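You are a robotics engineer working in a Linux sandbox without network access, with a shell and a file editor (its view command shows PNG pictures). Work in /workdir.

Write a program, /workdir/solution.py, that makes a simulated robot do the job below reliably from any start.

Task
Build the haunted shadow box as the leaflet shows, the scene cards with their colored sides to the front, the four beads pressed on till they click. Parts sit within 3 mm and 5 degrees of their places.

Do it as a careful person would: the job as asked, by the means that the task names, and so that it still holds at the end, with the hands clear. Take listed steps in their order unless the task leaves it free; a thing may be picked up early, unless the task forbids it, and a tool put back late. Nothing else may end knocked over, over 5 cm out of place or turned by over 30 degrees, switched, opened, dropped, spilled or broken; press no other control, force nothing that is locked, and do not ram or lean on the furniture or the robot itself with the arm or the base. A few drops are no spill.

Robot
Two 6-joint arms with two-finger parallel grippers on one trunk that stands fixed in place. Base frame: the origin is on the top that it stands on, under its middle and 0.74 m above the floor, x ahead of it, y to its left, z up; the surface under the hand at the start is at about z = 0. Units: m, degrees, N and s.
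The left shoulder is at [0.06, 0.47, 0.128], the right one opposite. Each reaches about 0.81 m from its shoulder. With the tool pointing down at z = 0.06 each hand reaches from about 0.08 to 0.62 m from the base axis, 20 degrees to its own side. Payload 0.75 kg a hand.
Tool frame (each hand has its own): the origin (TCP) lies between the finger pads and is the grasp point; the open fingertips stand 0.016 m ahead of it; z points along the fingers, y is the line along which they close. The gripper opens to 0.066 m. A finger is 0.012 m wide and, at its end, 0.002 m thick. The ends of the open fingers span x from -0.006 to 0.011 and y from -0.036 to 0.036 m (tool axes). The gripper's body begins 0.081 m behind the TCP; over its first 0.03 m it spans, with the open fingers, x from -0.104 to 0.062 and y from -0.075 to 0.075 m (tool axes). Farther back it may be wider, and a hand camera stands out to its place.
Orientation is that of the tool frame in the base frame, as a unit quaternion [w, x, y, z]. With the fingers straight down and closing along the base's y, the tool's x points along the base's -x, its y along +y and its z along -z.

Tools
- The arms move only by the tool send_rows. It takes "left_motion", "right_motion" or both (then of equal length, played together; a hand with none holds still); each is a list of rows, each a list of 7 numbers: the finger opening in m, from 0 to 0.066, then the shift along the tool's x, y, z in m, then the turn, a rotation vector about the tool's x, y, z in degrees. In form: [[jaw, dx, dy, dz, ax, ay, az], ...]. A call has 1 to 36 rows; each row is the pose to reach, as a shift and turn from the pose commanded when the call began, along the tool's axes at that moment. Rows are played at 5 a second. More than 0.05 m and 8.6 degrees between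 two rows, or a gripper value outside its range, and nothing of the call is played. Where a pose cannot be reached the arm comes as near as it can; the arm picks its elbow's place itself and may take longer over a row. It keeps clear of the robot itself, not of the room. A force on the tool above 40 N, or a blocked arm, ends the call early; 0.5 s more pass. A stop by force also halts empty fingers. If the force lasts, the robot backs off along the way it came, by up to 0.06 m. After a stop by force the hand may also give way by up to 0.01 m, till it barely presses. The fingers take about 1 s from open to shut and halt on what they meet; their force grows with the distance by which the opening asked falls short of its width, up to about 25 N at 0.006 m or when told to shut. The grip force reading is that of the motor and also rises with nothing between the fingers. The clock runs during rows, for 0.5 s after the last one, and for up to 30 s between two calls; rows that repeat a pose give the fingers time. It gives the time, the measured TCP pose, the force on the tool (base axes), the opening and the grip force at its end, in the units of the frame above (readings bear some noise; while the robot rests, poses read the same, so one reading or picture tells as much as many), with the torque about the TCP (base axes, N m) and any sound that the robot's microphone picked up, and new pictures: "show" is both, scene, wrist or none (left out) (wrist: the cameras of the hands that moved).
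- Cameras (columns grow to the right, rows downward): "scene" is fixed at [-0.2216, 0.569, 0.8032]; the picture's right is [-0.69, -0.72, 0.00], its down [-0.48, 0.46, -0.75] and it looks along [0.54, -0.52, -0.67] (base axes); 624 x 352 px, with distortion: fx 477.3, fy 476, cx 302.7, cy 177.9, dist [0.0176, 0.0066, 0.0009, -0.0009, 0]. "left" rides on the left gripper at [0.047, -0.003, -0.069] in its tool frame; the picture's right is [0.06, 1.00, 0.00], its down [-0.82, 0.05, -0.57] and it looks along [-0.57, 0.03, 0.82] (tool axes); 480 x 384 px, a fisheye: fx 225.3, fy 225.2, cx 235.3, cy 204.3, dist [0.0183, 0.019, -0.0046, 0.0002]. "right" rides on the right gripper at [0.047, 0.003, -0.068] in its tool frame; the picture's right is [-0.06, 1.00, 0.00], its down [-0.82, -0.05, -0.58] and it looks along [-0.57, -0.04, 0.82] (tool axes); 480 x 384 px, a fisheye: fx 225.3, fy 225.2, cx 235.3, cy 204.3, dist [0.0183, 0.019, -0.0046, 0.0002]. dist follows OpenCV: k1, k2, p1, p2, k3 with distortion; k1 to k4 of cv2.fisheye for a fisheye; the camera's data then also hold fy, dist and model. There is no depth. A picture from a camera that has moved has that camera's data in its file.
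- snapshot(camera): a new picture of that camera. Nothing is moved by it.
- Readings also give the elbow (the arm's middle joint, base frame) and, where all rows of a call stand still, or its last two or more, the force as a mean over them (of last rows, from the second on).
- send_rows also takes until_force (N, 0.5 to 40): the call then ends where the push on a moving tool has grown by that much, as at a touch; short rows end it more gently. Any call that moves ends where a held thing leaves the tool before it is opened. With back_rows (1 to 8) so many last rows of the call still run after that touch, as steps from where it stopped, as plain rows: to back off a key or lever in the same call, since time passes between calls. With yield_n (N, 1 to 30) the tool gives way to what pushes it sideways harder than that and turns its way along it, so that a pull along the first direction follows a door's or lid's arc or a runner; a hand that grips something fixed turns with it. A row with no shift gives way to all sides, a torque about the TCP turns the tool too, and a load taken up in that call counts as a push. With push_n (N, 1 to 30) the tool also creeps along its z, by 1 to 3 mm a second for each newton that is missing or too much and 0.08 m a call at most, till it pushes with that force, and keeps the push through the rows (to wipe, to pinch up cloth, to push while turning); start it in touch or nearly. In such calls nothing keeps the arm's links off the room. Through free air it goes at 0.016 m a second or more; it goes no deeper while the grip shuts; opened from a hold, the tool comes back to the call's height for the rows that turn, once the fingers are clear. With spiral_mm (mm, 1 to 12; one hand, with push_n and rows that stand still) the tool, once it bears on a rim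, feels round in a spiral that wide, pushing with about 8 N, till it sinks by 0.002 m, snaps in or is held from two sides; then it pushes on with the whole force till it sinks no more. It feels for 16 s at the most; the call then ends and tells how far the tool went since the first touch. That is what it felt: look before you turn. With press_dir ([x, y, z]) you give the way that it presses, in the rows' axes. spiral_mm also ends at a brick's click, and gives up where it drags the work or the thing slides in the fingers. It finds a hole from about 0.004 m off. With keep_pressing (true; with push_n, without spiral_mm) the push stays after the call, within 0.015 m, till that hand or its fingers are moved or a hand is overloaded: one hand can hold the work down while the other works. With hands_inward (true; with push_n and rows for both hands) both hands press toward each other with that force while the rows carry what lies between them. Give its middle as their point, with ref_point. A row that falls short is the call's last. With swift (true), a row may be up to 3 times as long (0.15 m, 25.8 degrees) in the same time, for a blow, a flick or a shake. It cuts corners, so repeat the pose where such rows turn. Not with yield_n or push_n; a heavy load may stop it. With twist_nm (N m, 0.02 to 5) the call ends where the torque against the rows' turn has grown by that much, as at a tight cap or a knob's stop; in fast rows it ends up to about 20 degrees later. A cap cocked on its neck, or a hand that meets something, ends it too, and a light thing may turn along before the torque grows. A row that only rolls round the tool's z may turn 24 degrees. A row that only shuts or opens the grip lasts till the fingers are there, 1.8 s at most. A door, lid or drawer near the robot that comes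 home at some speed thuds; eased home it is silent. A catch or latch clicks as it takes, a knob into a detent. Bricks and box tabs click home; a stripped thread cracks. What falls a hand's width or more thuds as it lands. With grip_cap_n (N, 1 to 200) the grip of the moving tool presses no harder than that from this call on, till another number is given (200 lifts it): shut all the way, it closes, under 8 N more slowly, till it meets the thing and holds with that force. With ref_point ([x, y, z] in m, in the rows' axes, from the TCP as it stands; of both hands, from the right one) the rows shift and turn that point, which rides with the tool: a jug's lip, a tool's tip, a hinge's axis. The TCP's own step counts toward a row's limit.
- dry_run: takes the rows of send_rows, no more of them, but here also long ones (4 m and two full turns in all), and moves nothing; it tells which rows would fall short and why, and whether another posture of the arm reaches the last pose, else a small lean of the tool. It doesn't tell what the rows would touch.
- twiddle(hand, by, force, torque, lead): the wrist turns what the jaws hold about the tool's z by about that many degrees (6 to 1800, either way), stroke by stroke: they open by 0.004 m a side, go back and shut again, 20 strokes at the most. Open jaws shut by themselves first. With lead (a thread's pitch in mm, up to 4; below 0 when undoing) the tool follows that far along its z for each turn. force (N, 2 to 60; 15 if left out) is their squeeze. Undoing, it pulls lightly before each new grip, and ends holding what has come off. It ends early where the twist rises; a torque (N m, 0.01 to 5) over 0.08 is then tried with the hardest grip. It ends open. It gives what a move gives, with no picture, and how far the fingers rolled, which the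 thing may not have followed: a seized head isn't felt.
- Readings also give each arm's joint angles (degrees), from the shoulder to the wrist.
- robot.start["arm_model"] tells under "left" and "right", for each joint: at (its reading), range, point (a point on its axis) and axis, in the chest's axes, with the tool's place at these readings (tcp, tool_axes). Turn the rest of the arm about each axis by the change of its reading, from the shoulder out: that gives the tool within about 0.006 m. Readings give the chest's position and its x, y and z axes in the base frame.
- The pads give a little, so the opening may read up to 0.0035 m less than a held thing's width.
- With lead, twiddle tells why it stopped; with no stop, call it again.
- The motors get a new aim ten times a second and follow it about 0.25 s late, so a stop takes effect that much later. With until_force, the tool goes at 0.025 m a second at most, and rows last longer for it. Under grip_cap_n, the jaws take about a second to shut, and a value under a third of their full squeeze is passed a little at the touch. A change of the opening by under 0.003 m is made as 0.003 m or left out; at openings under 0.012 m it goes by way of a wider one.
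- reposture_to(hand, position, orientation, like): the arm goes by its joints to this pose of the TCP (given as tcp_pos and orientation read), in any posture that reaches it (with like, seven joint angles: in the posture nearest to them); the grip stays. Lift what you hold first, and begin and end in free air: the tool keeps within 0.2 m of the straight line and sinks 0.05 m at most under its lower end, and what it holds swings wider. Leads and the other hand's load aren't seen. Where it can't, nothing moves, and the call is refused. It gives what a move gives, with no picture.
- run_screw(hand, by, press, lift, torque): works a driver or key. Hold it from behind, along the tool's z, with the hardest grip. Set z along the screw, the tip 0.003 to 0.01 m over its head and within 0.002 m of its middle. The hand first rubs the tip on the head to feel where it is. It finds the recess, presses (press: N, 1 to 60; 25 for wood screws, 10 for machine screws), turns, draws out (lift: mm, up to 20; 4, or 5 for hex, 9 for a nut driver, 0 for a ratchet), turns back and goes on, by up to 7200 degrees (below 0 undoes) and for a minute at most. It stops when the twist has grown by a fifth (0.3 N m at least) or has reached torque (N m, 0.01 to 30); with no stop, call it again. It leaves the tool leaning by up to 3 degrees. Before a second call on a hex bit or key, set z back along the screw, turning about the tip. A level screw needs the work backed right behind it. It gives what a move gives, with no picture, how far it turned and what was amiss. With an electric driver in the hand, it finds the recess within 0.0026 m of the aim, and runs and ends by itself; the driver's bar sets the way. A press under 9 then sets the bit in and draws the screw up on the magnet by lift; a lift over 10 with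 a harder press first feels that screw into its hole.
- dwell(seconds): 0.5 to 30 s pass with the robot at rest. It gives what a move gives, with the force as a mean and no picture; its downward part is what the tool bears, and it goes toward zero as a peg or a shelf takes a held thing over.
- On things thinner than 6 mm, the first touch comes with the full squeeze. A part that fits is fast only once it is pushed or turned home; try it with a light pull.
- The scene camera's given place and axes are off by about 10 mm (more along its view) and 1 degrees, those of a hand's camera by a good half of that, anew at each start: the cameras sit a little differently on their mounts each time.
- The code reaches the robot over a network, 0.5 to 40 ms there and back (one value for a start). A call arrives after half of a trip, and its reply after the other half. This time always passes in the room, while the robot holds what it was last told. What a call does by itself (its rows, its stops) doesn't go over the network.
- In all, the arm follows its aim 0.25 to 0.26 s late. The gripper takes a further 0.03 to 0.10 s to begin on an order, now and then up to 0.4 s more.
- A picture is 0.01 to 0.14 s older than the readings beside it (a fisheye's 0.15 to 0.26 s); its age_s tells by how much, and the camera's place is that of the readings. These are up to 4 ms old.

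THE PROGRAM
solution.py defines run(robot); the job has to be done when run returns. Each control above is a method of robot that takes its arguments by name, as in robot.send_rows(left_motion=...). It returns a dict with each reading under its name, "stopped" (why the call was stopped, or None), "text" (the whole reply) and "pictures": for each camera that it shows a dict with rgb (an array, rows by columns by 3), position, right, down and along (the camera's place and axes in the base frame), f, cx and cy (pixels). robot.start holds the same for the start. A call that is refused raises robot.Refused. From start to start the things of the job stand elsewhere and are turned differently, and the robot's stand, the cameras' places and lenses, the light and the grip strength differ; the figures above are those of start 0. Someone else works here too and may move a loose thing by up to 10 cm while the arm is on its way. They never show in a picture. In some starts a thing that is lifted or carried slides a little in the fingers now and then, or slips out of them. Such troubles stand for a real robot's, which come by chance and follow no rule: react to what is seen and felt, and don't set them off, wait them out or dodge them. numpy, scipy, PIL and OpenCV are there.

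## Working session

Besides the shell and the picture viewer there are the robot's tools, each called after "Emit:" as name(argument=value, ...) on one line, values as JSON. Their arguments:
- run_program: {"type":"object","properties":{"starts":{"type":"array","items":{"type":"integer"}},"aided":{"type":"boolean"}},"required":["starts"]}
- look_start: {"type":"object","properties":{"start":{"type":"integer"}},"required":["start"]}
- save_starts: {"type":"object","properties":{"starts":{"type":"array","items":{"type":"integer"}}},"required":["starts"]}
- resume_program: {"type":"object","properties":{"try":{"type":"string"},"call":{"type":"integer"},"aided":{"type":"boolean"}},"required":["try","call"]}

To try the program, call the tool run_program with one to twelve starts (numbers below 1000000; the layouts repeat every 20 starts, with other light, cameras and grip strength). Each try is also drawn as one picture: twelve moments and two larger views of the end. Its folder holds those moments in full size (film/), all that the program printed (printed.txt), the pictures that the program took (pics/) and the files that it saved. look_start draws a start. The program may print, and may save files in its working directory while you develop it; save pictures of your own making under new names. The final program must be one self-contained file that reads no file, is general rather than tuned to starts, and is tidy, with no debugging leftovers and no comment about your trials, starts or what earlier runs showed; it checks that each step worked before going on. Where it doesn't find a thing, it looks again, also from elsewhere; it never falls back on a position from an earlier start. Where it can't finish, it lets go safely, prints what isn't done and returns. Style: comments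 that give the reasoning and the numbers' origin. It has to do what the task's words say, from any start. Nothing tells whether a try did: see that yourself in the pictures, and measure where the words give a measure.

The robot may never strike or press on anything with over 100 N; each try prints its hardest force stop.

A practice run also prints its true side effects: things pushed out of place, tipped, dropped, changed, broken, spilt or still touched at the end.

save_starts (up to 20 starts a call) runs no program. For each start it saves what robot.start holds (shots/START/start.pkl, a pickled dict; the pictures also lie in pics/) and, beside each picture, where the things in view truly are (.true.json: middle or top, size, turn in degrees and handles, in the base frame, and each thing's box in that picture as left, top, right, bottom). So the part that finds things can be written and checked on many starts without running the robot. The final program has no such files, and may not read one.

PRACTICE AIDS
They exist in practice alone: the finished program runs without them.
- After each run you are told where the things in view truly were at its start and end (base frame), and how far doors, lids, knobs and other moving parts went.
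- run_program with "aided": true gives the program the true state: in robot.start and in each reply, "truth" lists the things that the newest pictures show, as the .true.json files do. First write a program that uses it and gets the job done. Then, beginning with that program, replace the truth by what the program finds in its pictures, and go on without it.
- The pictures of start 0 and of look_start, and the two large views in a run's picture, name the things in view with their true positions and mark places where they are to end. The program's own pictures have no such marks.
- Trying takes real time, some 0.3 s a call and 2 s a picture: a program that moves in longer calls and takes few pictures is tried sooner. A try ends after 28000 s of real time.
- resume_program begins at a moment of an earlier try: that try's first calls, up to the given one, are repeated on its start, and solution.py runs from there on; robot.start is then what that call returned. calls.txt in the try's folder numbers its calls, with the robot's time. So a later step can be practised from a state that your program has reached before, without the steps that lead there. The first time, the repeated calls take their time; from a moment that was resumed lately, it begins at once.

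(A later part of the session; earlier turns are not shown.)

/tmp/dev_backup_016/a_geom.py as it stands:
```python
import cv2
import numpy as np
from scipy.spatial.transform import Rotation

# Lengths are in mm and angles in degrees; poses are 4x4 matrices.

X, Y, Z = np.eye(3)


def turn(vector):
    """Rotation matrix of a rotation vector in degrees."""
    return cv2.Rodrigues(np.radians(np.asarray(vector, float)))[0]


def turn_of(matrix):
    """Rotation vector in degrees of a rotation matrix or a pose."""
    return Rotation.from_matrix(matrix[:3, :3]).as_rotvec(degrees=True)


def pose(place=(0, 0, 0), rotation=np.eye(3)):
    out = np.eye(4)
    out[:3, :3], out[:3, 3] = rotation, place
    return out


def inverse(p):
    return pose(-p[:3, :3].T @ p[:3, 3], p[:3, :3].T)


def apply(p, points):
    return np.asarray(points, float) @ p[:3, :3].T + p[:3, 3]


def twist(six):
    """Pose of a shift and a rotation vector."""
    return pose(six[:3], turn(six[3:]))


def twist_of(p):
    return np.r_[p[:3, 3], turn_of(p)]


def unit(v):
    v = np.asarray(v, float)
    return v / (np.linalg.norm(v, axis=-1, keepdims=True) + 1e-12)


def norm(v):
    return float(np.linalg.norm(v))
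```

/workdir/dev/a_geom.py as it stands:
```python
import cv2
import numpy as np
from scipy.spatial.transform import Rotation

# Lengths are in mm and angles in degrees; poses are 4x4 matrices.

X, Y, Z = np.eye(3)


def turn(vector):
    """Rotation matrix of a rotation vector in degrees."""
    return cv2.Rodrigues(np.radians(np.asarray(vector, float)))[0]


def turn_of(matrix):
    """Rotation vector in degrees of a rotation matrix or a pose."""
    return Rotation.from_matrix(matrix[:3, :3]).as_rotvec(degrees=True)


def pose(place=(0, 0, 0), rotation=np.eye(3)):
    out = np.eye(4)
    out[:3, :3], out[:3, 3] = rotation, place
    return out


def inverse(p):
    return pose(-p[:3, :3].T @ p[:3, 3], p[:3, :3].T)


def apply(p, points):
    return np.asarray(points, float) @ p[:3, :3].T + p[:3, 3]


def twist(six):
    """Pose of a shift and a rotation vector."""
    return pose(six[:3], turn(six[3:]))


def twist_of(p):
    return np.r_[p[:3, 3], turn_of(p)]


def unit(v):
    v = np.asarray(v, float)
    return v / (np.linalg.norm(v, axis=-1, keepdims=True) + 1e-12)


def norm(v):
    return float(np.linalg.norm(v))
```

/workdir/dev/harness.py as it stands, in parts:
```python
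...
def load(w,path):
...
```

```bash
cd /workdir; sed -n 272,301p dev/f_world.py; sed -n 1,16p dev/e_arm.py; cat dev/g_plan.py
```

```text
        places = np.c_[places, self.under(places, part)[0]]
        centre, part.parent, trials = places.mean(0), None, []
        for rest in part.rests:
            for yaw in [0] if len(part.turns) > 1 and abs(turn(rest)[2, 2]) > 0.9 else range(0, 360, 8 if large else 15):
                rotation = turn(yaw * Z) @ turn(rest)
                turned = corners @ rotation.T
                foot = np.r_[turned.mean(0)[:2], turned[:, 2].min()]
                part.local = pose(centre - foot, rotation)
                scores = Match(views, [part], part, [part]).score(np.c_[(places - centre) @ rotation, 0 * places], 5.0 if large else 3.0)
                for _ in range(3):
                    k = scores.argmax()
                    trials.append((scores[k], pose(places[k] - foot, rotation)))
                    scores[np.linalg.norm(places - places[k], axis=1) < 15] = -9
        scene, results = self.scene + [part], []
        for _, local in sorted(trials, key=lambda t: -t[0])[:10]:
            # It may lie flat, or lean on something.
            for spread, trust in (((3, 3, 0.2, 0.3, 0.3, 5), 1), ((4, 4, 5, 7, 7, 6), 0.8)):
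                part.local = local
                doubt = spread_in_world(part, spread)
                part.local = candidates(views, [part], part, doubt, scene, count=500, keep=1)[0]
                share, count = Fit(views, [part], [part], doubt, scene).run().support()
                colour = colour_match(views, part, scene)
                if share > 0.55 and colour > 0.3 and count > 12:
                    results.append((trust * share * colour ** 0.5 * count ** 0.25, part.local, doubt))
        part.parent, part.local = saved
        if results:
            _, part.local, part.doubt = max(results, key=lambda r: r[0])
            part.parent = None
            part.hang(self.under(apply(part.local, corners.mean(0))[None, :2], part)[1][0])
        return bool(results)
from c_parts import *
from d_vision import *

# The arm as its motors reckon it (from robot.start["arm_model"]). Joints: waist, shoulder, elbow,
# forearm roll, wrist pitch, tool roll.
UPPER_ARM, FOREARM, HAND = np.array([59.55, 0, 300]), 300, 199.8
# The limits keep off the stops, off a straight wrist, and off an elbow so straight that a millimetre of
# reach takes more than a degree.
JOINT_LOW = np.array([-120, -80, 28, -120, 12, -172])
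JOINT_HIGH = np.array([120, 67, 170, 120, 123, 172])
FOREARM_HULL = Hulls(box((-38, -38, -330), (38, 38, 30)))
ELBOW_HULL = Hulls(box((-16, -62, 240), (85, 62, 320)))
OPEN = 66
DOWN = np.diag([-1.0, 1, -1])
PAD = np.array([3.3, 0, 11.5])  # the fingers toe in, so they grip just behind their tips
EMPTY = 0.9  # shut on nothing the opening reads 0, on the thinnest part 1.9
from f_world import *

SAFE_GAP = 16  # a moving arm strays up to about 10 mm from its path
SAFE_HEIGHT = 165  # over the pins, wherever the base may have been moved to
CHANGE_COST = 7  # a change of hands is as unwelcome as a squeeze through 2 mm of room


def ease(t):
    t = np.clip(t, 0, 1)
    return t * t * (3 - 2 * t)


def back(tool, distance):
    return tool @ pose(-distance * Z)


def quick_joints(arm, tool, margin=3):
    """Joint readings good enough for planning, or None if the pose is out of reach."""
    if not within_limits(joints(arm.shoulder, tool), -12):
        return None
    q = arm.solve(tool, 2)
    return q if within_limits(q, margin) else None


class Planner:
    """Chooses grips, viewpoints and routes that the arms can reach and that keep clear of everything."""

    def __init__(self, world):
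        self.world, self.known = world, {}

    def obstacles(self, *without):
        loose = [n for n in self.world.boards + self.world.parts if n not in without and all(n is not a.held for a in self.world.arms)]
        return Hulls.join([self.world.room] + [n.shape.hulls.moved(n.world()) for n in loose])

    def strain(self, arm, tools, hand, obstacles):
        """What it costs to take these tool poses in turn: infinite if one is out of reach or touches something."""
        qs = []
        for tool in tools:
            qs.append(quick_joints(arm, tool))
            if qs[-1] is None or abs(qs[-1][5] - qs[0][5]) > 90:
                return np.inf
        gap = min(arm.body(q, hand).gap(obstacles) for q in qs)
        if gap < 1.5:
            return np.inf
        room = np.minimum(np.array(qs) - JOINT_LOW, JOINT_HIGH - np.array(qs)).min(0)
        return (5 / gap) ** 2 + (6 / room.min()) ** 2 + (12 / room[2]) ** 2

    def way_out(self, part):
        """The poses through which a part leaves its place."""
        rise = 22 if isinstance(part, (Wall, Card, Figure)) else 15
        return [part.world(), pose(rise * Z) @ part.world()]

    def pick_strain(self, arm, part, grip):
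        tool = part.world() @ grip.tool
        tools = [back(tool, 60), back(tool, 25)] + [p @ grip.tool for p in self.way_out(part)]
        return self.strain(arm, tools, arm.hand_hulls(grip.jaw), self.obstacles(part))

    def way_in(self, part, angle, gate):
        """The poses through which a part comes to its seat: a gate in free air, just over the rim, and home."""
        seat = self.world.base.world() @ part.seat
        return [seat @ pose(lift, turn(angle * Z)) for lift in ((part.depth + 5) * Z + gate, (part.depth + 5) * Z, part.drop * Z)]

    def seating(self, arm, part, tool, jaw):
        """The best turn and gate for seating a part held with the tool at that pose in its frame, and the cost."""
        obstacles, hand, best = self.obstacles(part), arm.hand_hulls(jaw), (np.inf, None, None)
        for angle in part.turns:
            for gate in part.gates:
                way = self.way_in(part, angle, gate)
                cost = self.strain(arm, [p @ tool for p in way] + [back(way[-1] @ tool, 40)], hand, obstacles)
                if cost < best[0]:
                    gap = part.shape.hulls.moved(way[0]).gap(obstacles)
                    best = min(best, (cost + (5 / max(gap, 0.1)) ** 2, angle, gate), key=lambda b: b[0])
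        return best

    def round_seating(self, arm, part, grip):
        """The cost of seating with a grip. Grips that differ only by a turn of a round part are seated alike."""
        key = (arm, *np.round(grip.tool[2], 3)) if len(part.turns) > 1 else (arm, grip)
            self.known[key] = self.seating(arm, part, grip.tool, grip.jaw)[0] if grip.tool[2, 2] < 0 else np.inf

    def seatable(self, arm, part):
        """The grips with which an arm can seat a part, the best first."""
        if arm not in self.known:
            costs = [(grip.cost + self.round_seating(arm, part, grip), grip) for grip in part.grips]
            self.known[arm] = sorted((c for c in costs if c[0] < np.inf), key=lambda c: c[0])
        return self.known[arm]

    def meeting(self, giver, part, tool, jaw, grip):
        """The cost and the pose of a part, held with the tool at that pose in its frame, at which the other
        hand can take it with the grip. The hands come from their own sides; free is a turn about y."""
        taker, obstacles, hand = giver.other, self.obstacles(part), giver.other.hand_hulls(grip.jaw)
        apart = unit((tool[:3, 3] - HAND * tool[:3, 2] - grip.tool[:3, 3] + HAND * grip.tool[:3, 2]) * giver.side)
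        across = unit(np.cross(apart, 0.2 * tool[:3, 0] - tool[:3, 2] - grip.tool[:3, 2]))
        upright = np.array([across, apart, np.cross(across, apart)])
        middle, best = (tool[:3, 3] + grip.tool[:3, 3]) / 2, (np.inf, None)
        for place in ((200, -60, 290), (200, 0, 290), (200, 60, 290), (270, -60, 290), (270, 0, 290), (270, 60, 290)):
            for lean in (0, 25, 50):
                for sway, swing in ((0, 0), (-20, 0), (20, 0), (0, -25), (0, 25)):
                    rotation = turn(swing * Z) @ turn(-lean * Y) @ turn(sway * X) @ upright
                    at = pose(place - rotation @ middle, rotation)
                    if quick_joints(taker, at @ grip.tool) is None:
                        continue
                    strain = self.strain(giver, [at @ tool, back(at @ tool, 40)], giver.hand_hulls(jaw, part, tool), obstacles)
                    if strain < best[0]:
                        held = Hulls.join([obstacles, giver.body(giver.solve(at @ tool, 2), giver.hand_hulls(jaw))])
                        strain += self.strain(taker, [back(at @ grip.tool, 70), at @ grip.tool], hand, held)
                        best = min(best, (strain, at), key=lambda b: b[0])
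        return best

    def handover(self, giver, part, tool, jaw, count):
        """The first of count changes of hands after which a part can be seated: the cost of all, the part's
        pose and the other hand's grip."""
        taker = giver.other
        giving = Hulls.join([giver.hand_hulls(jaw).moved(back(tool, d)) for d in (0, 40)])
        wanted = self.seatable(taker, part) if count == 1 else [(g.cost, g) for g in part.spare_grips]
        for cost, grip in sorted(wanted, key=lambda w: w[0]):
            if min(taker.hand_hulls(grip.jaw).moved(back(grip.tool, d)).gap(giving) for d in (0, 25, 60)) < 6:
                continue
            if count > 1:
                if (taker, grip, count) not in self.known:
                    self.known[taker, grip, count] = self.handover(taker, part, grip.tool, grip.jaw, count - 1)[0]
                cost += self.known[taker, grip, count]
            if cost < np.inf:
                strain, at = self.meeting(giver, part, tool, jaw, grip)
                if at is not None:
                    return cost + strain, at, grip
        return np.inf, None, None

    def first_grip(self, part):
        """The cost, the arm and the grip with which a part is best taken, and how often it then changes hands."""
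        self.known = {}
        picks = sorted(((grip.cost + self.pick_strain(arm, part, grip), arm, grip)
                        for arm in self.world.arms for grip in part.grips + part.spare_grips), key=lambda p: p[0])
        best = (np.inf, None, None, 0)
        for count in (0, 1, 2):
            for cost, arm, grip in picks:
                cost += CHANGE_COST * count
                if cost >= best[0] - 2 * count:
                    break
                cost += self.handover(arm, part, grip.tool, grip.jaw, count)[0] if count else self.round_seating(arm, part, grip)
                best = min(best, (cost, arm, grip, count), key=lambda b: b[0])
        return best

    def next_hand(self, arm):
        """None if the held part is best seated as it is held; else its pose and the other hand's grip for a change."""
        self.known, part, tool = {}, arm.held, arm.grasp()
        best = (self.seating(arm, part, tool, arm.grip.jaw)[0] if tool[2, 2] < 0 else np.inf, None)
        for count in (1, 2):
            if best[0] > (CHANGE_COST + 2) * count:
                cost, at, grip = self.handover(arm, part, tool, arm.grip.jaw, count)
                best = min(best, (cost + CHANGE_COST * count, (at, grip)), key=lambda b: b[0])
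        if best[0] == np.inf:
            raise Setback(f"the {part.name} cannot be seated as it is held")
        return best[1]

    def pusher(self, part, usual):
        """The arm, its pose in the part's frame and the point of its shut fingertips (in the tool's frame) with
        which a part is best pushed down: as upright as can be."""
        obstacles, hand, best = self.obstacles(part), usual.hand_hulls(0), (np.inf,)
        for arm in self.world.arms:
            for heading in range(0, 360, 15):
                for lean in (0, 8, 16, 24, 32, 40, -8, -16, -24, -32, -40):
                    rotation = turn(heading * Z) @ turn(-lean * Y) @ DOWN
                    point = np.array([PAD[0] - 4 * np.sign(np.round(rotation[2, 0], 3)), 0, FINGER[0, 2]])
                    tool = pose(part.crown - rotation @ point, rotation)
                    cost = (lean / 15) ** 2 + (arm is not usual)
                    if cost < best[0]:
                        cost += self.strain(arm, [pose(h * Z) @ part.world() @ tool for h in (-3, 25)], hand, obstacles)
                        cost += np.abs(joints(arm.shoulder, part.world() @ tool) - arm.q).max() / 200
                        best = min(best, (cost, arm, tool, point), key=lambda b: b[0])
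        if best[0] == np.inf:
            raise Setback(f"no fingertip gets at the {part.name}")
        return best[1:]

    def route(self, arm, goal, partner=True):
        """Joint readings, a row each, along an arc to the goal, or None. The arcs differ in how far they lift
        the hand; if none will do, they are bent at random."""
        hand, start, obstacles = arm.load(), arm.q, self.obstacles()
        if partner:
            obstacles = Hulls.join([obstacles, arm.other.body(arm.other.q, arm.other.load())])
        ends = [arm.body(q, hand) for q in (start, goal)]
        ends = [(body.corners[:-2].mean((0, 1)), body.gap(obstacles), body.corners[..., 2].min()) for body in ends]
        t, random, best = np.linspace(0, 1, 61)[:, None], np.random.default_rng(0), (-np.inf, None)
        for trial, lift in enumerate([0, 5, 10, 16, 23, 31, 40] + list(random.uniform(5, 35, 50))):
            delay, bump = min(lift / 70, 0.25), ease(t / 0.4) * ease((1 - t) / 0.4)
            path = start + (goal - start) * ease((t - delay) / (1 - 2 * delay))
            # The shoulder lifts until the upper arm stands upright, then the elbow; the wrist keeps the hand's slant.
            wanted = bump[:, 0] * lift
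            by_shoulder = np.minimum(wanted, 6 * np.logaddexp(0, (path[:, 1] + 4) / 6))
            by_elbow = 1.2 * (wanted - by_shoulder)
            path[:, 1] -= by_shoulder
            path[:, 2] -= by_elbow
            path[:, 4] += (by_shoulder + by_elbow) * np.cos(np.radians(path[:, 3]))
            if trial > 6:
                path += bump * random.normal(size=6) * [12, 8, 15, 15, 15, 25]
            path = np.clip(path, np.minimum(JOINT_LOW + 2, np.minimum(start, goal)), np.maximum(JOINT_HIGH - 2, np.maximum(start, goal)))
            path, spare = self.rows(arm, path), np.inf
            for q in np.vstack([path, (np.vstack([start, path[:-1]]) + path) / 2])[random.permutation(2 * len(path))]:
                body = arm.body(q, hand)
                middle, lowest = body.corners[:-2].mean((0, 1)), body.corners[..., 2].min()
                aside = [norm((middle - end[0])[:2]) for end in ends]
                gap = min([SAFE_GAP] + [end[1] - 2.5 + 0.2 * max(d - 15, 0) for end, d in zip(ends, aside)])
                height = min([SAFE_HEIGHT] + [end[2] - 25 + 0.8 * d for end, d in zip(ends, aside)])
                spare = min(spare, body.gap(obstacles) - gap, max(lowest - height, -2))
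                if spare <= best[0]:
                    break
            best = max(best, (spare, path), key=lambda b: b[0])
            if best[0] >= 0 or trial >= 6 and best[0] >= -2:
                break
        return best[1] if best[0] > -5 else None

    @staticmethod
    def rows(arm, path):
        """Space a path into rows of at most 32 mm and 6.5 degrees that start and end gently."""
        tools = np.array([links(arm.shoulder, q)[0] for q in path])
        shifts = np.linalg.norm(np.diff(tools[:, :3, 3], axis=0), axis=1)
        turns = np.degrees(Rotation.from_matrix(tools[:-1, :3, :3].transpose(0, 2, 1) @ tools[1:, :3, :3]).magnitude())
        length = np.r_[0, np.cumsum(np.max([shifts / 32, turns / 6.5, np.abs(np.diff(path, axis=0)).max(1) / 9], 0) + 1e-6)]
        speed = np.r_[0.25, 0.6, np.ones(int(np.ceil(max(length[-1] - 1.7, 0)))), 0.6, 0.25]
        return np.array([np.interp(np.cumsum(speed) / speed.sum() * length[-1], length, column) for column in path.T]).T

    def vantage(self, arm, points, keep_clear=(), ranges=(130, 170, 220, 280), elevations=(15, 30, 45, 60), taken=()):
        """Joint readings from which an arm's camera sees most of the points, from near by and from another
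        side than the eyes already taken; None if there are none."""
        middle, hand = points.mean(0), arm.hand_hulls(OPEN) if not arm.held else arm.load()
        obstacles = Hulls.join([self.obstacles(), *keep_clear])
        scene = [n for n in self.world.scene if arm.tool not in n.chain()]
        choices = []
        for heading in range(0, 360, 20):
            for elevation in elevations:
                way = turn(heading * Z) @ turn(-elevation * Y) @ X
                fresh = min([1] + [0.3 + norm(np.cross(way, unit(eye - middle))) for eye in taken])
                choices += [(fresh * 200 / (100 + distance), middle + distance * way) for distance in ranges]
        best = (0, None)
        for worth, eye in sorted(choices, key=lambda c: -c[0]):
            if worth <= best[0]:
                break
            seen = None
            for roll in (0, 40, -40, 80, -80, 180):
                # The fingers fill the picture's lower half, so the points go 20 degrees above its middle.
                sight = unit(middle - eye)
                right = unit(np.cross(Z, sight))
                axes = np.array([right, np.cross(sight, right), sight]).T @ turn(roll * Z) @ turn(-20 * X)
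                q = quick_joints(arm, pose(eye, axes) @ inverse(arm.camera.local), 6)
                if q is None:
                    continue
                seen = 1 - hidden(points, eye, scene).mean() if seen is None else seen
                value = worth * seen ** 2 - 0.0006 * np.abs(q - arm.q).max()
                if value > best[0] and arm.body(q, hand).gap(obstacles) > SAFE_GAP + 4:
                    best = (value, q)
        return best[1]
```

```bash
cd /workdir; awk '/===== ghost/{f=1} f' runs/018_start10/dbg.txt | cut -c1-220 | head -90; cat dev/harness.py
```

```text
===== ghost
  [503] t=803.0 right rows 18 at [ 254.  -355.5  112. ] err [0.02 0.21 0.21] rot 0.31 F [0.8 2.4 0.8] jaw 65.9 
  [504] fit pics [149] tray:0.91/43 cat:1.00/35 bat:0.85/46 ghost:1.00/32
  [505] t=805.1 right rows 5 at [ 263.8 -355.5   78.8] err [ 0.42 -0.22  0.52] rot 0.26 F [0.5 0.  1.9] jaw 48.9 
  [506] t=806.9 right rows 5 at [ 271.  -354.7   54.8] err [0.53 0.18 0.45] rot 0.25 F [0.  0.7 1.9] jaw 48.9 
grip ghost 38.0 39.4 25.9
  [508] t=809.9 right rows 6 at [ 271.8 -355.3   77.1] err [ 0.47 -0.16  0.46] rot 0.17 F [ 0.3  0.4 -2.8] jaw 38.0 contact
  [509] t=815.1 right rows 18 at [186.1 -67.1 205.1] err [ 0.31 -0.36  0.33] rot 0.32 F [-0.2 -4.5 -0.7] jaw 37.5 
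  [510] fit pics [150] base:0.86/76 roof:0.79/38 bead:0.67/24 bead:0.75/24 pumpkin:1.00/18
       palm [-0.26  0.02 -0.1  -0.04 -0.05 -0.06] +- [1.66 1.73 0.54 0.09 0.06 0.2 ]
[511] send_rows: stopped in row 5 (right hand): the held thing left the tool; the commanded pose is now the measured one | right joints allow a turn about the tool's z of: [280.0, -70.0] heard: thud stopped in row 5 (rig
ghost: the right arm stopped in row 5 (right hand): the held thing left the tool; the commanded pose is now the measured one
  [513] t=820.5 right rows 10 at [187.7 -53.7 194.8] err [0.47 1.92 8.23] rot 1.52 F [-0.8  0.8 -1.5] jaw 0.0 contact
  [515] t=828.0 left rows 30 at [352.2 358.7 284.5] err [ 0.57 -0.73  0.22] rot 0.42 F [ 1.1 -1.1  2.4] jaw 66.0 
  [517] t=830.6 right rows 5 at [156.2 -42.8 270.2] err [0.24 0.68 0.15] rot 0.22 F [-0.4 -0.3 -2.2] jaw 66.0 
  [518] fit pics [151] base:0.96/56 roof:0.97/102 bead:0.70/10 bead:0.46/24 bead:0.71/24 pumpkin:0.92/24 rack:0.68/28 tray:0.98/45 cat:1.00/34
  [519] t=835.2 right rows 11 at [ 249.6 -149.8  234. ] err [ 0.45  0.46 -1.26] rot 0.13 F [2.4 4.1 1.8] jaw 66.0 
  [520] fit pics [152] base:0.91/34 wall:1.00/1 roof:0.98/115 bead:0.71/24 bead:0.67/24 rack:0.55/56 tray:1.00/14
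       palm [-0.29  0.18 -0.13 -0.04 -0.04 -0.07] +- [1.71 1.72 0.79 0.06 0.1  0.19]
  [521] t=840.5 right rows 15 at [  27.5 -155.   235.1] err [ 0.21  0.76 -0.1 ] rot 0.33 F [-0.1  3.8  1.9] jaw 66.0 
  [522] fit pics [153] base:0.77/105 wall:1.00/16 wall:0.73/11 black card:1.00/1 green card:0.33/3 white card:0.50/12 roof:0.90/105 bead:0.79/24 bead:0.71/24 bead:0.88/8 pumpkin:0.85/33 rack:0.85/27
  [523] t=848.2 right rows 23 at [168.    2.2  81.8] err [-1.45 -0.98 -2.34] rot 0.45 F [-0.2 -5.1  0.1] jaw 66.0 
  [524] fit pics [154] base:1.00/106 wall:0.92/36 white card:0.10/21 roof:0.81/37 bead:1.00/8 pumpkin:0.67/15 rack:0.97/30 tray:1.00/8 cat:0.83/6 ghost:0.12/50
       ghost [-0.01 -0.94  1.95  3.22  0.01  0.04] +- [0.2  0.74 1.64 2.27 0.3  0.3 ]
  [525] t=853.8 right rows 22 at [ 348.4 -360.2  284.2] err [-0.52  2.32 -0.26] rot 0.37 F [ 0.4 -0.1  2.7] jaw 66.0 
  [526] t=856.5 left rows 9 at [213.2 228.2 238.1] err [0.67 0.12 0.22] rot 0.29 F [ 2.6 -1.7  1.8] jaw 66.0 
  [527] fit pics [155] base:0.84/135 candle:1.00/10 wall:0.94/34 roof:0.91/23 bead:0.62/24 bead:0.67/9 pumpkin:1.00/12 rack:0.68/73
       palm [ 0.05 -0.27 -0.06  0.09  0.05  0.01] +- [1.42 1.95 1.02 0.13 0.06 0.18]
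  [528] t=860.6 left rows 9 at [352.4 361.2 283.1] err [ 0.75  1.7  -1.26] rot 0.23 F [-3.5  0.9 -3. ] jaw 66.0 
  [529] t=863.8 right rows 11 at [ 169.6 -337.3  215.7] err [0.07 0.08 0.81] rot 0.23 F [0.9 1.6 1.6] jaw 66.0 
  [530] fit pics [156] base:0.90/135 wall:1.00/32 wall:1.00/13 white card:0.67/3 roof:0.84/25 bead:0.71/24 bead:0.75/24 pumpkin:0.83/30 rack:1.00/2 tray:0.94/48 cat:0.88/34 bat:0.96/48
       palm [-0.28 -0.26  0.18  0.15 -0.11 -0.03] +- [1.14 2.05 1.37 0.16 0.05 0.14]
  [531] t=868.5 right rows 11 at [ 349.  -362.4  284.6] err [0.09 0.03 0.11] rot 0.18 F [-2.9 -1.6 -2.8] jaw 66.0 
  [532] t=872.0 left rows 13 at [247.3  66.  237.2] err [-0.    0.06 -0.68] rot 0.1 F [-1.9  4.  -1.3] jaw 66.0 
  [533] fit pics [157] base:1.00/19 wall:0.80/5 roof:0.96/93 bead:0.75/24 bead:0.79/24 bead:0.79/24 rack:0.74/58 tray:0.96/53 cat:1.00/17 bat:1.00/8
ghost: the ghost cannot be found
  [534] t=877.0 left rows 13 at [352.1 359.4 284.1] err [ 0.51 -0.23 -0.2 ] rot 0.4 F [ 3.  -1.7  2. ] jaw 66.0 
  [535] t=881.1 right rows 16 at [193.  -13.  273.4] err [-0.69  0.78 -0.05] rot 0.2 F [-2.8 -6.9 -3.8] jaw 66.0 
  [536] fit pics [158] base:0.91/55 roof:0.98/125 bead:0.67/24 bead:0.57/14 bead:0.79/24 pumpkin:0.88/25 rack:0.49/47 tray:1.00/42 cat:1.00/34
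  [537] t=886.1 right rows 13 at [ 76.4 -44.1 238.6] err [-0.14 -0.26 -0.26] rot 0.21 F [-0.5  2.7  1.4] jaw 66.0 
  [538] fit pics [159] base:0.82/123 green card:0.33/3 white card:0.00/5 roof:0.89/103 bead:0.58/24 bead:0.58/24 pumpkin:0.88/33 rack:0.81/52 tray:1.00/44 cat:1.00/36 bat:1.00/8
       palm [ 0.16  0.27 -0.16 -0.05 -0.02  0.05] +- [1.63 1.69 0.61 0.08 0.05 0.2 ]
  [539] t=891.0 right rows 9 at [171.3  12.2  78.4] err [-1.06 -0.53 -0.89] rot 0.27 F [-1.  -7.8 -0.3] jaw 66.0 
  [540] fit pics [160] base:0.98/135 wall:0.77/13 wall:0.89/18 white card:0.62/16 roof:0.50/12 bead:1.00/7 pumpkin:0.78/32 rack:1.00/41 tray:0.85/34 cat:0.97/36 bat:1.00/17 ghost:0.32/47
       ghost [ 0.01  2.16 -3.8  -1.06  0.01  0.  ] +- [0.2  0.36 0.5  0.88 0.3  0.3 ]
  [541] t=895.7 right rows 18 at [ 156.2 -112.8  231.9] err [0.25 0.89 1.51] rot 0.33 F [-1.4 -1.   0.7] jaw 66.0 
  [542] fit pics [161] base:0.72/53 wall:1.00/4 roof:0.89/89 bead:0.67/24 bead:0.67/24 pumpkin:1.00/2 rack:0.47/47
  [543] t=903.2 right rows 21 at [85.1 23.5 89.7] err [-0.55  0.09 -0.77] rot 0.27 F [-1.9 -9.9 -1. ] jaw 66.0 
  [544] fit pics [162] ghost:0.21/58
       ghost [ 1.28  1.35 -0.17  0.56 -3.47 -0.22] +- [3.23 2.39 2.23 2.54 3.81 6.46]
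  [545] t=908.7 right rows 22 at [ 348.6 -362.9  285.2] err [-0.1  -0.27  0.72] rot 0.19 F [ 1.2 -0.2  1.4] jaw 66.0 
  [546] t=911.4 left rows 9 at [215.5 252.7 238.3] err [0.12 0.18 0.37] rot 0.18 F [ 3.2 -0.4  1.6] jaw 66.0 
  [547] fit pics [163] base:0.83/140 candle:1.00/13 candle:1.00/1 wall:1.00/36 roof:0.80/10 bead:0.75/24 pumpkin:1.00/14 rack:0.71/75
       palm [-0.03 -0.3  -0.11  0.12  0.01  0.02] +- [1.34 1.91 0.96 0.13 0.06 0.18]
  [548] t=915.7 left rows 9 at [350.6 359.7 284.7] err [-0.9  -0.02  0.35] rot 0.33 F [-2.8  0.1 -3.5] jaw 66.0 
  [549] t=918.3 right rows 8 at [ 306.3 -228.   236.9] err [ 0.23 -0.41 -0.23] rot 0.33 F [-3.8 -3.1 -2. ] jaw 66.0 
  [550] fit pics [164] base:0.85/97 wall:1.00/23 roof:0.94/109 bead:0.71/24 bead:0.67/24 bead:0.71/24 rack:0.30/23 tray:1.00/43 cat:0.94/16
       palm [ 0.18  0.42 -0.19 -0.06  0.06 -0.06] +- [1.64 1.82 0.71 0.07 0.09 0.19]
  [551] t=926.0 right rows 21 at [ 185.8 -179.    81.8] err [0.98 0.97 0.77] rot 0.32 F [ 0.7 -1.3  0.9] jaw 66.0 
  [552] fit pics [165] base:1.00/32 wall:1.00/4 wall:1.00/3 white card:1.00/5 pumpkin:1.00/22 tray:1.00/16 cat:0.94/36 bat:0.83/12 ghost:0.26/58
       palm [ 0.11 -0.38  0.09  0.12  0.02 -0.09] +- [1.07 1.41 1.08 0.15 0.08 0.15]
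       ghost [-0.   -0.12 -0.36 -0.64 -0.01 -0.  ] +- [0.2  1.46 1.57 1.19 0.3  0.3 ]
  [553] t=931.7 right rows 22 at [109.5 -11.6 256.5] err [-0.65  0.13 -1.33] rot 0.5 F [ 0.6 -8.2 -3.1] jaw 66.0 
  [554] fit pics [166] base:0.86/119 wall:0.40/5 white card:0.50/2 roof:0.89/117 bead:0.75/24 bead:0.71/24 bead:0.62/24 bead:1.00/1 pumpkin:1.00/33 rack:0.41/37
       palm [ 0.16 -0.13 -0.33  0.05  0.08  0.01] +- [1.37 1.38 0.59 0.07 0.08 0.19]
  [555] t=937.1 right rows 11 at [ 217.7 -102.1  218.1] err [-0.1   1.5   0.38] rot 0.24 F [2.7 4.  1.1] jaw 66.0 
  [556] fit pics [167] base:0.86/84 roof:0.94/88 bead:0.71/24 bead:0.71/24 bead:0.56/18 pumpkin:0.81/32 rack:0.55/62 ghost:0.58/24
ghost: there is no way to take the ghost
ghost: there is no way to take the ghost
ghost: there is no way to take the ghost
ghost: there is no way to take the ghost
ghost: there is no way to take the ghost
ghost: there is no way to take the ghost
ghost: there is no way to take the ghost
ghost: there is no way to take the ghost
ghost: there is no way to take the ghost
ghost: there is no way to take the ghost
ghost: there is no way to take the ghost
ghost: there is no way to take the ghost
Traceback (most recent call last):
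  File "solution.py", line 7, in run
    try: job(robot)
         ~~~^^^^^^^
  File "solution.py", line 17, in job
    J.install(part)
    ~~~~~~~~~^^^^^^
  File "/workdir/dev/h_job.py", line 388, in install
    raise Setback(f"the {part.name} could not be fitted")
e_arm.Setback: the ghost could not be fitted
calls 556 pics 168 time 937.1 cpu 86.469346512
"""practice only: logs calls, pictures and fits"""
import sys,pickle,time,os,copy
import numpy as np,cv2
import d_vision,e_arm,f_world,devv
from a_geom import *
np.set_printoptions(precision=2,suppress=True,linewidth=220)
class H: pass
h=H();h.n=0;h.pic=0;h.log=[];h.moves=[];h.truth=None;h.time=0;h.draw=True
class Robot:
    def __init__(s,r): s._r=r;s.start=r.start;s.Refused=r.Refused
    def __getattr__(s,k):
        f=getattr(s._r,k)
        def g(**kw):
            o=f(**kw);h.n+=1;h.time=o.get('time',h.time)
            if o.get('truth'): h.truth=o['truth']
            if o.get('stopped') or 'short' in o['text'] or 'heard' in o['text'] or o.get('sound'): print(f'[{h.n}] {k}:',o.get('stopped'),'|',' '.join(l for l in o['text'].split('\n') if not l.startswith(('left_','right_','chest','time')))[:500],o.get('sound',''))
            if k=='snapshot':
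                p=dict(o['pictures'][kw['camera']]);p['hand']=kw['camera'];p['truth']=o.get('truth');p['call']=h.n;o['pictures'][kw['camera']]=p;h.log.append(p);p['i']=len(h.log)-1
            return o
        return g
def start(robot,n0=0):
    sys.stdout=open('dbg.txt','w',buffering=1);os.makedirs('fit',exist_ok=True);h.n=n0
    return Robot(robot)
_view=e_arm.Arm.view
def view(s,picture=None):
    v=_view(s,picture)
    if picture is None:
        p=h.log[-1];p['q']=s.q.copy();p['opening']=s.opening;v.p=p
    return v
e_arm.Arm.view=view
_follow=e_arm.Arm.follow
def follow(s,path,rest=1,free=True):
    q0=s.q.copy();c0=s.command.copy();r=_follow(s,path,rest,free)
    prev=path[-2] if len(path)>1 else q0
    h.moves.append(dict(n=h.n,hand=s.name,q0=q0,goal=path[-1],way=np.clip((path[-1]-prev)/.02,-1,1),cmd=e_arm.joints(s.shoulder,s.command),c0=c0,c1=s.command.copy(),q=s.q.copy(),free=free,rows=len(path),force=s.reply[s.name+'_ft_force'],held=s.held.name if s.held else None))
    e=s.true_pose(s.q)[:3,3]-s.true_pose(path[-1])[:3,3]
    print(f'  [{h.n}] t={h.time} {s.name} rows {len(path)} at',s.here()[:3,3].round(1),'err',e,'rot',round(norm(turn_of(inverse(s.true_pose(s.q))@s.true_pose(path[-1]))),2),'F',np.array(s.reply[s.name+'_ft_force']),'jaw',round(s.opening,1),'' if free else 'contact')
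    return r
e_arm.Arm.follow=follow
_commit=f_world.World.commit
def commit(w,fit):
    d=fit.drift().reshape(-1,6);_commit(w,fit)
    print(f'  [{h.n}] fit pics',[v.p['i'] for v in fit.views],' '.join(f'{n.name}:{fit.support(n)[0]:.2f}/{fit.support(n)[1]}' for n in fit.targets if fit.support(n)[1]))
    for n,x in zip(fit.free,d):
        if np.abs(x).max()>.25: print('      ',n.name,x,'+-',np.sqrt(np.diag(fit.covariance))[6*fit.free.index(n):][:6])
    for v in fit.views: note(w,v,fit)
f_world.World.commit=commit
def note(w,v,fit=None):
    v.p['cam']=v.camera.world();v.p['poses']=[(n.name,n.world()) for n in w.boards+w.parts+[n for a in w.arms for n in (a.tool,*a.fingers)]];v.p['mount']=v.camera.local.copy()
    if fit is not None and h.draw: cv2.imwrite(f'fit/{v.p["i"]:03d}_{v.p["hand"]}.jpg',devv.draw(fit,v)[::-1,::-1,::-1],[1,88])
def finish():
    pickle.dump(h.log,open('log.pkl','wb'));pickle.dump(h.moves,open('moves.pkl','wb'));print('calls',h.n,'pics',len(h.log),'time',h.time,'cpu',time.process_time())
def save(w,name):
    S=dict(n=h.n,doubt=w.doubt,room=w.room.corners,boards=[b.local for b in w.boards],
      parts=[(w.boards.index(p.parent) if p.parent in w.boards else None,p.local) for p in w.parts],
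      arms=[{**{k:getattr(a,k) for k in ('flaws','nudge','lag','lag_doubt','command','adrift','jaw')},'cam':a.camera.local} for a in w.arms])
    pickle.dump(S,open(f'cp_{name}.pkl','wb'));print('checkpoint',name,'call',h.n)
def load(w,path):
    S=pickle.load(open(path,'rb'));h.n=S['n'];w.doubt=S['doubt'];w.room=f_world.Hulls(S['room'])
    for b,l in zip(w.boards,S['boards']): b.local=l
    for p,(k,l) in zip(w.parts,S['parts']): p.parent=None if k is None else w.boards[k];p.local=l
    for a,d in zip(w.arms,S['arms']):
        a.camera.local=d.pop('cam')
        for k,v in d.items(): setattr(a,k,v)
        a.read(a.reply)
```

```bash
cd /workdir; ls runs/018_start10 runs/018_start10/film; cat dev/t_sheet.py; python3 - <<'E'
import pickle
L=pickle.load(open('runs/018_start10/log.pkl','rb'))
for i in (149,150,151,153,154,160,167):
    t=L[i]['truth']
    print(i,[ (x) for x in t if 'ghost' in str(x.get('name','')) or 'base' in str(x.get('name',''))] if isinstance(t,list) else t)
E
```

```text
runs/018_start10:
calls.txt
cp_0.pkl
cp_1.pkl
cp_10.pkl
cp_11.pkl
cp_12.pkl
cp_13.pkl
cp_14.pkl
cp_15.pkl
cp_2.pkl
cp_3.pkl
cp_4.pkl
cp_5.pkl
cp_6.pkl
cp_7.pkl
cp_8.pkl
cp_9.pkl
dbg.txt
film
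film.png
fit
log.pkl
moves.pkl
pics
printed.txt
solution.py

runs/018_start10/film:
00_0s.png
01_42s.png
02_73s.png
03_117s.png
04_174s.png
05_218s.png
06_304s.png
07_382s.png
08_534s.png
09_739s.png
10_828s.png
11_937s.png
import sys,pickle,lib,numpy as np,cv2
L=pickle.load(open(sys.argv[1]+'/log.pkl','rb'));idx=eval(sys.argv[2]);cols=int(sys.argv[3]);sc=float(sys.argv[4]) if len(sys.argv)>4 else 1
ims=[]
for i in idx:
    im=np.ascontiguousarray(L[i]['rgb'][::-1,::-1]);im=cv2.resize(im,None,fx=sc,fy=sc,interpolation=cv2.INTER_CUBIC);cv2.putText(im,f"{i} {L[i]['hand']}",(5,20),0,.6,(255,255,0),2);ims.append(im)
while len(ims)%cols: ims.append(ims[0]*0)
cv2.imwrite('/workdir/v/a.png',np.vstack([np.hstack(ims[i:i+cols]) for i in range(0,len(ims),cols)])[:,:,::-1]);print(len(L))
149 [{'name': 'shadow box base', 'centre': [0.293, -0.046, 0.073], 'size': [0.2, 0.21, 0.146], 'yaw': -78.0, 'tilt': 0, 'foot_top_z': [0.0, 0.146]}, {'name': 'ghost figure', 'centre': [0.28, -0.354, 0.032], 'size': [0.039, 0.004, 0.054], 'yaw': -88.0, 'tilt': 0, 'foot_top_z': [0.006, 0.059]}]
150 [{'name': 'shadow box base', 'centre': [0.293, -0.046, 0.073], 'size': [0.2, 0.21, 0.146], 'yaw': -78.0, 'tilt': 0, 'foot_top_z': [0.0, 0.146]}, {'name': 'ghost figure', 'centre': [0.194, -0.064, 0.182], 'size': [0.039, 0.004, 0.054], 'yaw': -82.0, 'tilt': 9, 'foot_top_z': [0.152, 0.212]}]
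151 [{'name': 'shadow box base', 'centre': [0.293, -0.046, 0.073], 'size': [0.2, 0.21, 0.146], 'yaw': -78.0, 'tilt': 0, 'foot_top_z': [0.0, 0.146]}, {'name': 'ghost figure', 'centre': [0.193, -0.017, 0.04], 'size': [0.039, 0.004, 0.054], 'yaw': -80.0, 'tilt': 83, 'foot_top_z': [0.017, 0.063]}]
153 [{'name': 'shadow box base', 'centre': [0.293, -0.046, 0.073], 'size': [0.2, 0.21, 0.146], 'yaw': -78.0, 'tilt': 0, 'foot_top_z': [0.0, 0.146]}, {'name': 'ghost figure', 'centre': [0.193, -0.017, 0.04], 'size': [0.039, 0.004, 0.054], 'yaw': -80.0, 'tilt': 83, 'foot_top_z': [0.017, 0.063]}]
154 [{'name': 'shadow box base', 'centre': [0.293, -0.046, 0.073], 'size': [0.2, 0.21, 0.146], 'yaw': -78.0, 'tilt': 0, 'foot_top_z': [0.0, 0.146]}, {'name': 'ghost figure', 'centre': [0.193, -0.017, 0.04], 'size': [0.039, 0.004, 0.054], 'yaw': -80.0, 'tilt': 83, 'foot_top_z': [0.017, 0.063]}]
160 [{'name': 'shadow box base', 'centre': [0.293, -0.046, 0.073], 'size': [0.2, 0.21, 0.146], 'yaw': -78.0, 'tilt': 0, 'foot_top_z': [0.0, 0.146]}, {'name': 'ghost figure', 'centre': [0.193, -0.017, 0.04], 'size': [0.039, 0.004, 0.054], 'yaw': -80.0, 'tilt': 83, 'foot_top_z': [0.017, 0.063]}]
167 [{'name': 'shadow box base', 'centre': [0.293, -0.046, 0.073], 'size': [0.2, 0.21, 0.146], 'yaw': -78.0, 'tilt': 0, 'foot_top_z': [0.0, 0.146]}, {'name': 'ghost figure', 'centre': [0.193, -0.017, 0.04], 'size': [0.039, 0.004, 0.054], 'yaw': -80.0, 'tilt': 83, 'foot_top_z': [0.017, 0.063]}]
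```

```bash
cd /workdir; cd dev; python3 t_sheet.py 018_start10 "[150,151,153,154,159,160,165,166,167]" 3 1
```

```text
Traceback (most recent call last):
  File "/workdir/dev/t_sheet.py", line 2, in <module>
    L=pickle.load(open(sys.argv[1]+'/log.pkl','rb'));idx=eval(sys.argv[2]);cols=int(sys.argv[3]);sc=float(sys.argv[4]) if len(sys.argv)>4 else 1
                  ~~~~^^^^^^^^^^^^^^^^^^^^^^^^^^^^^
FileNotFoundError: [Errno 2] No such file or directory: '018_start10/log.pkl'
```

```bash
cd /workdir/dev; python3 t_sheet.py ../runs/018_start10 "[150,151,153,154,159,160,165,166,167]" 3 1
```

```text
168
```

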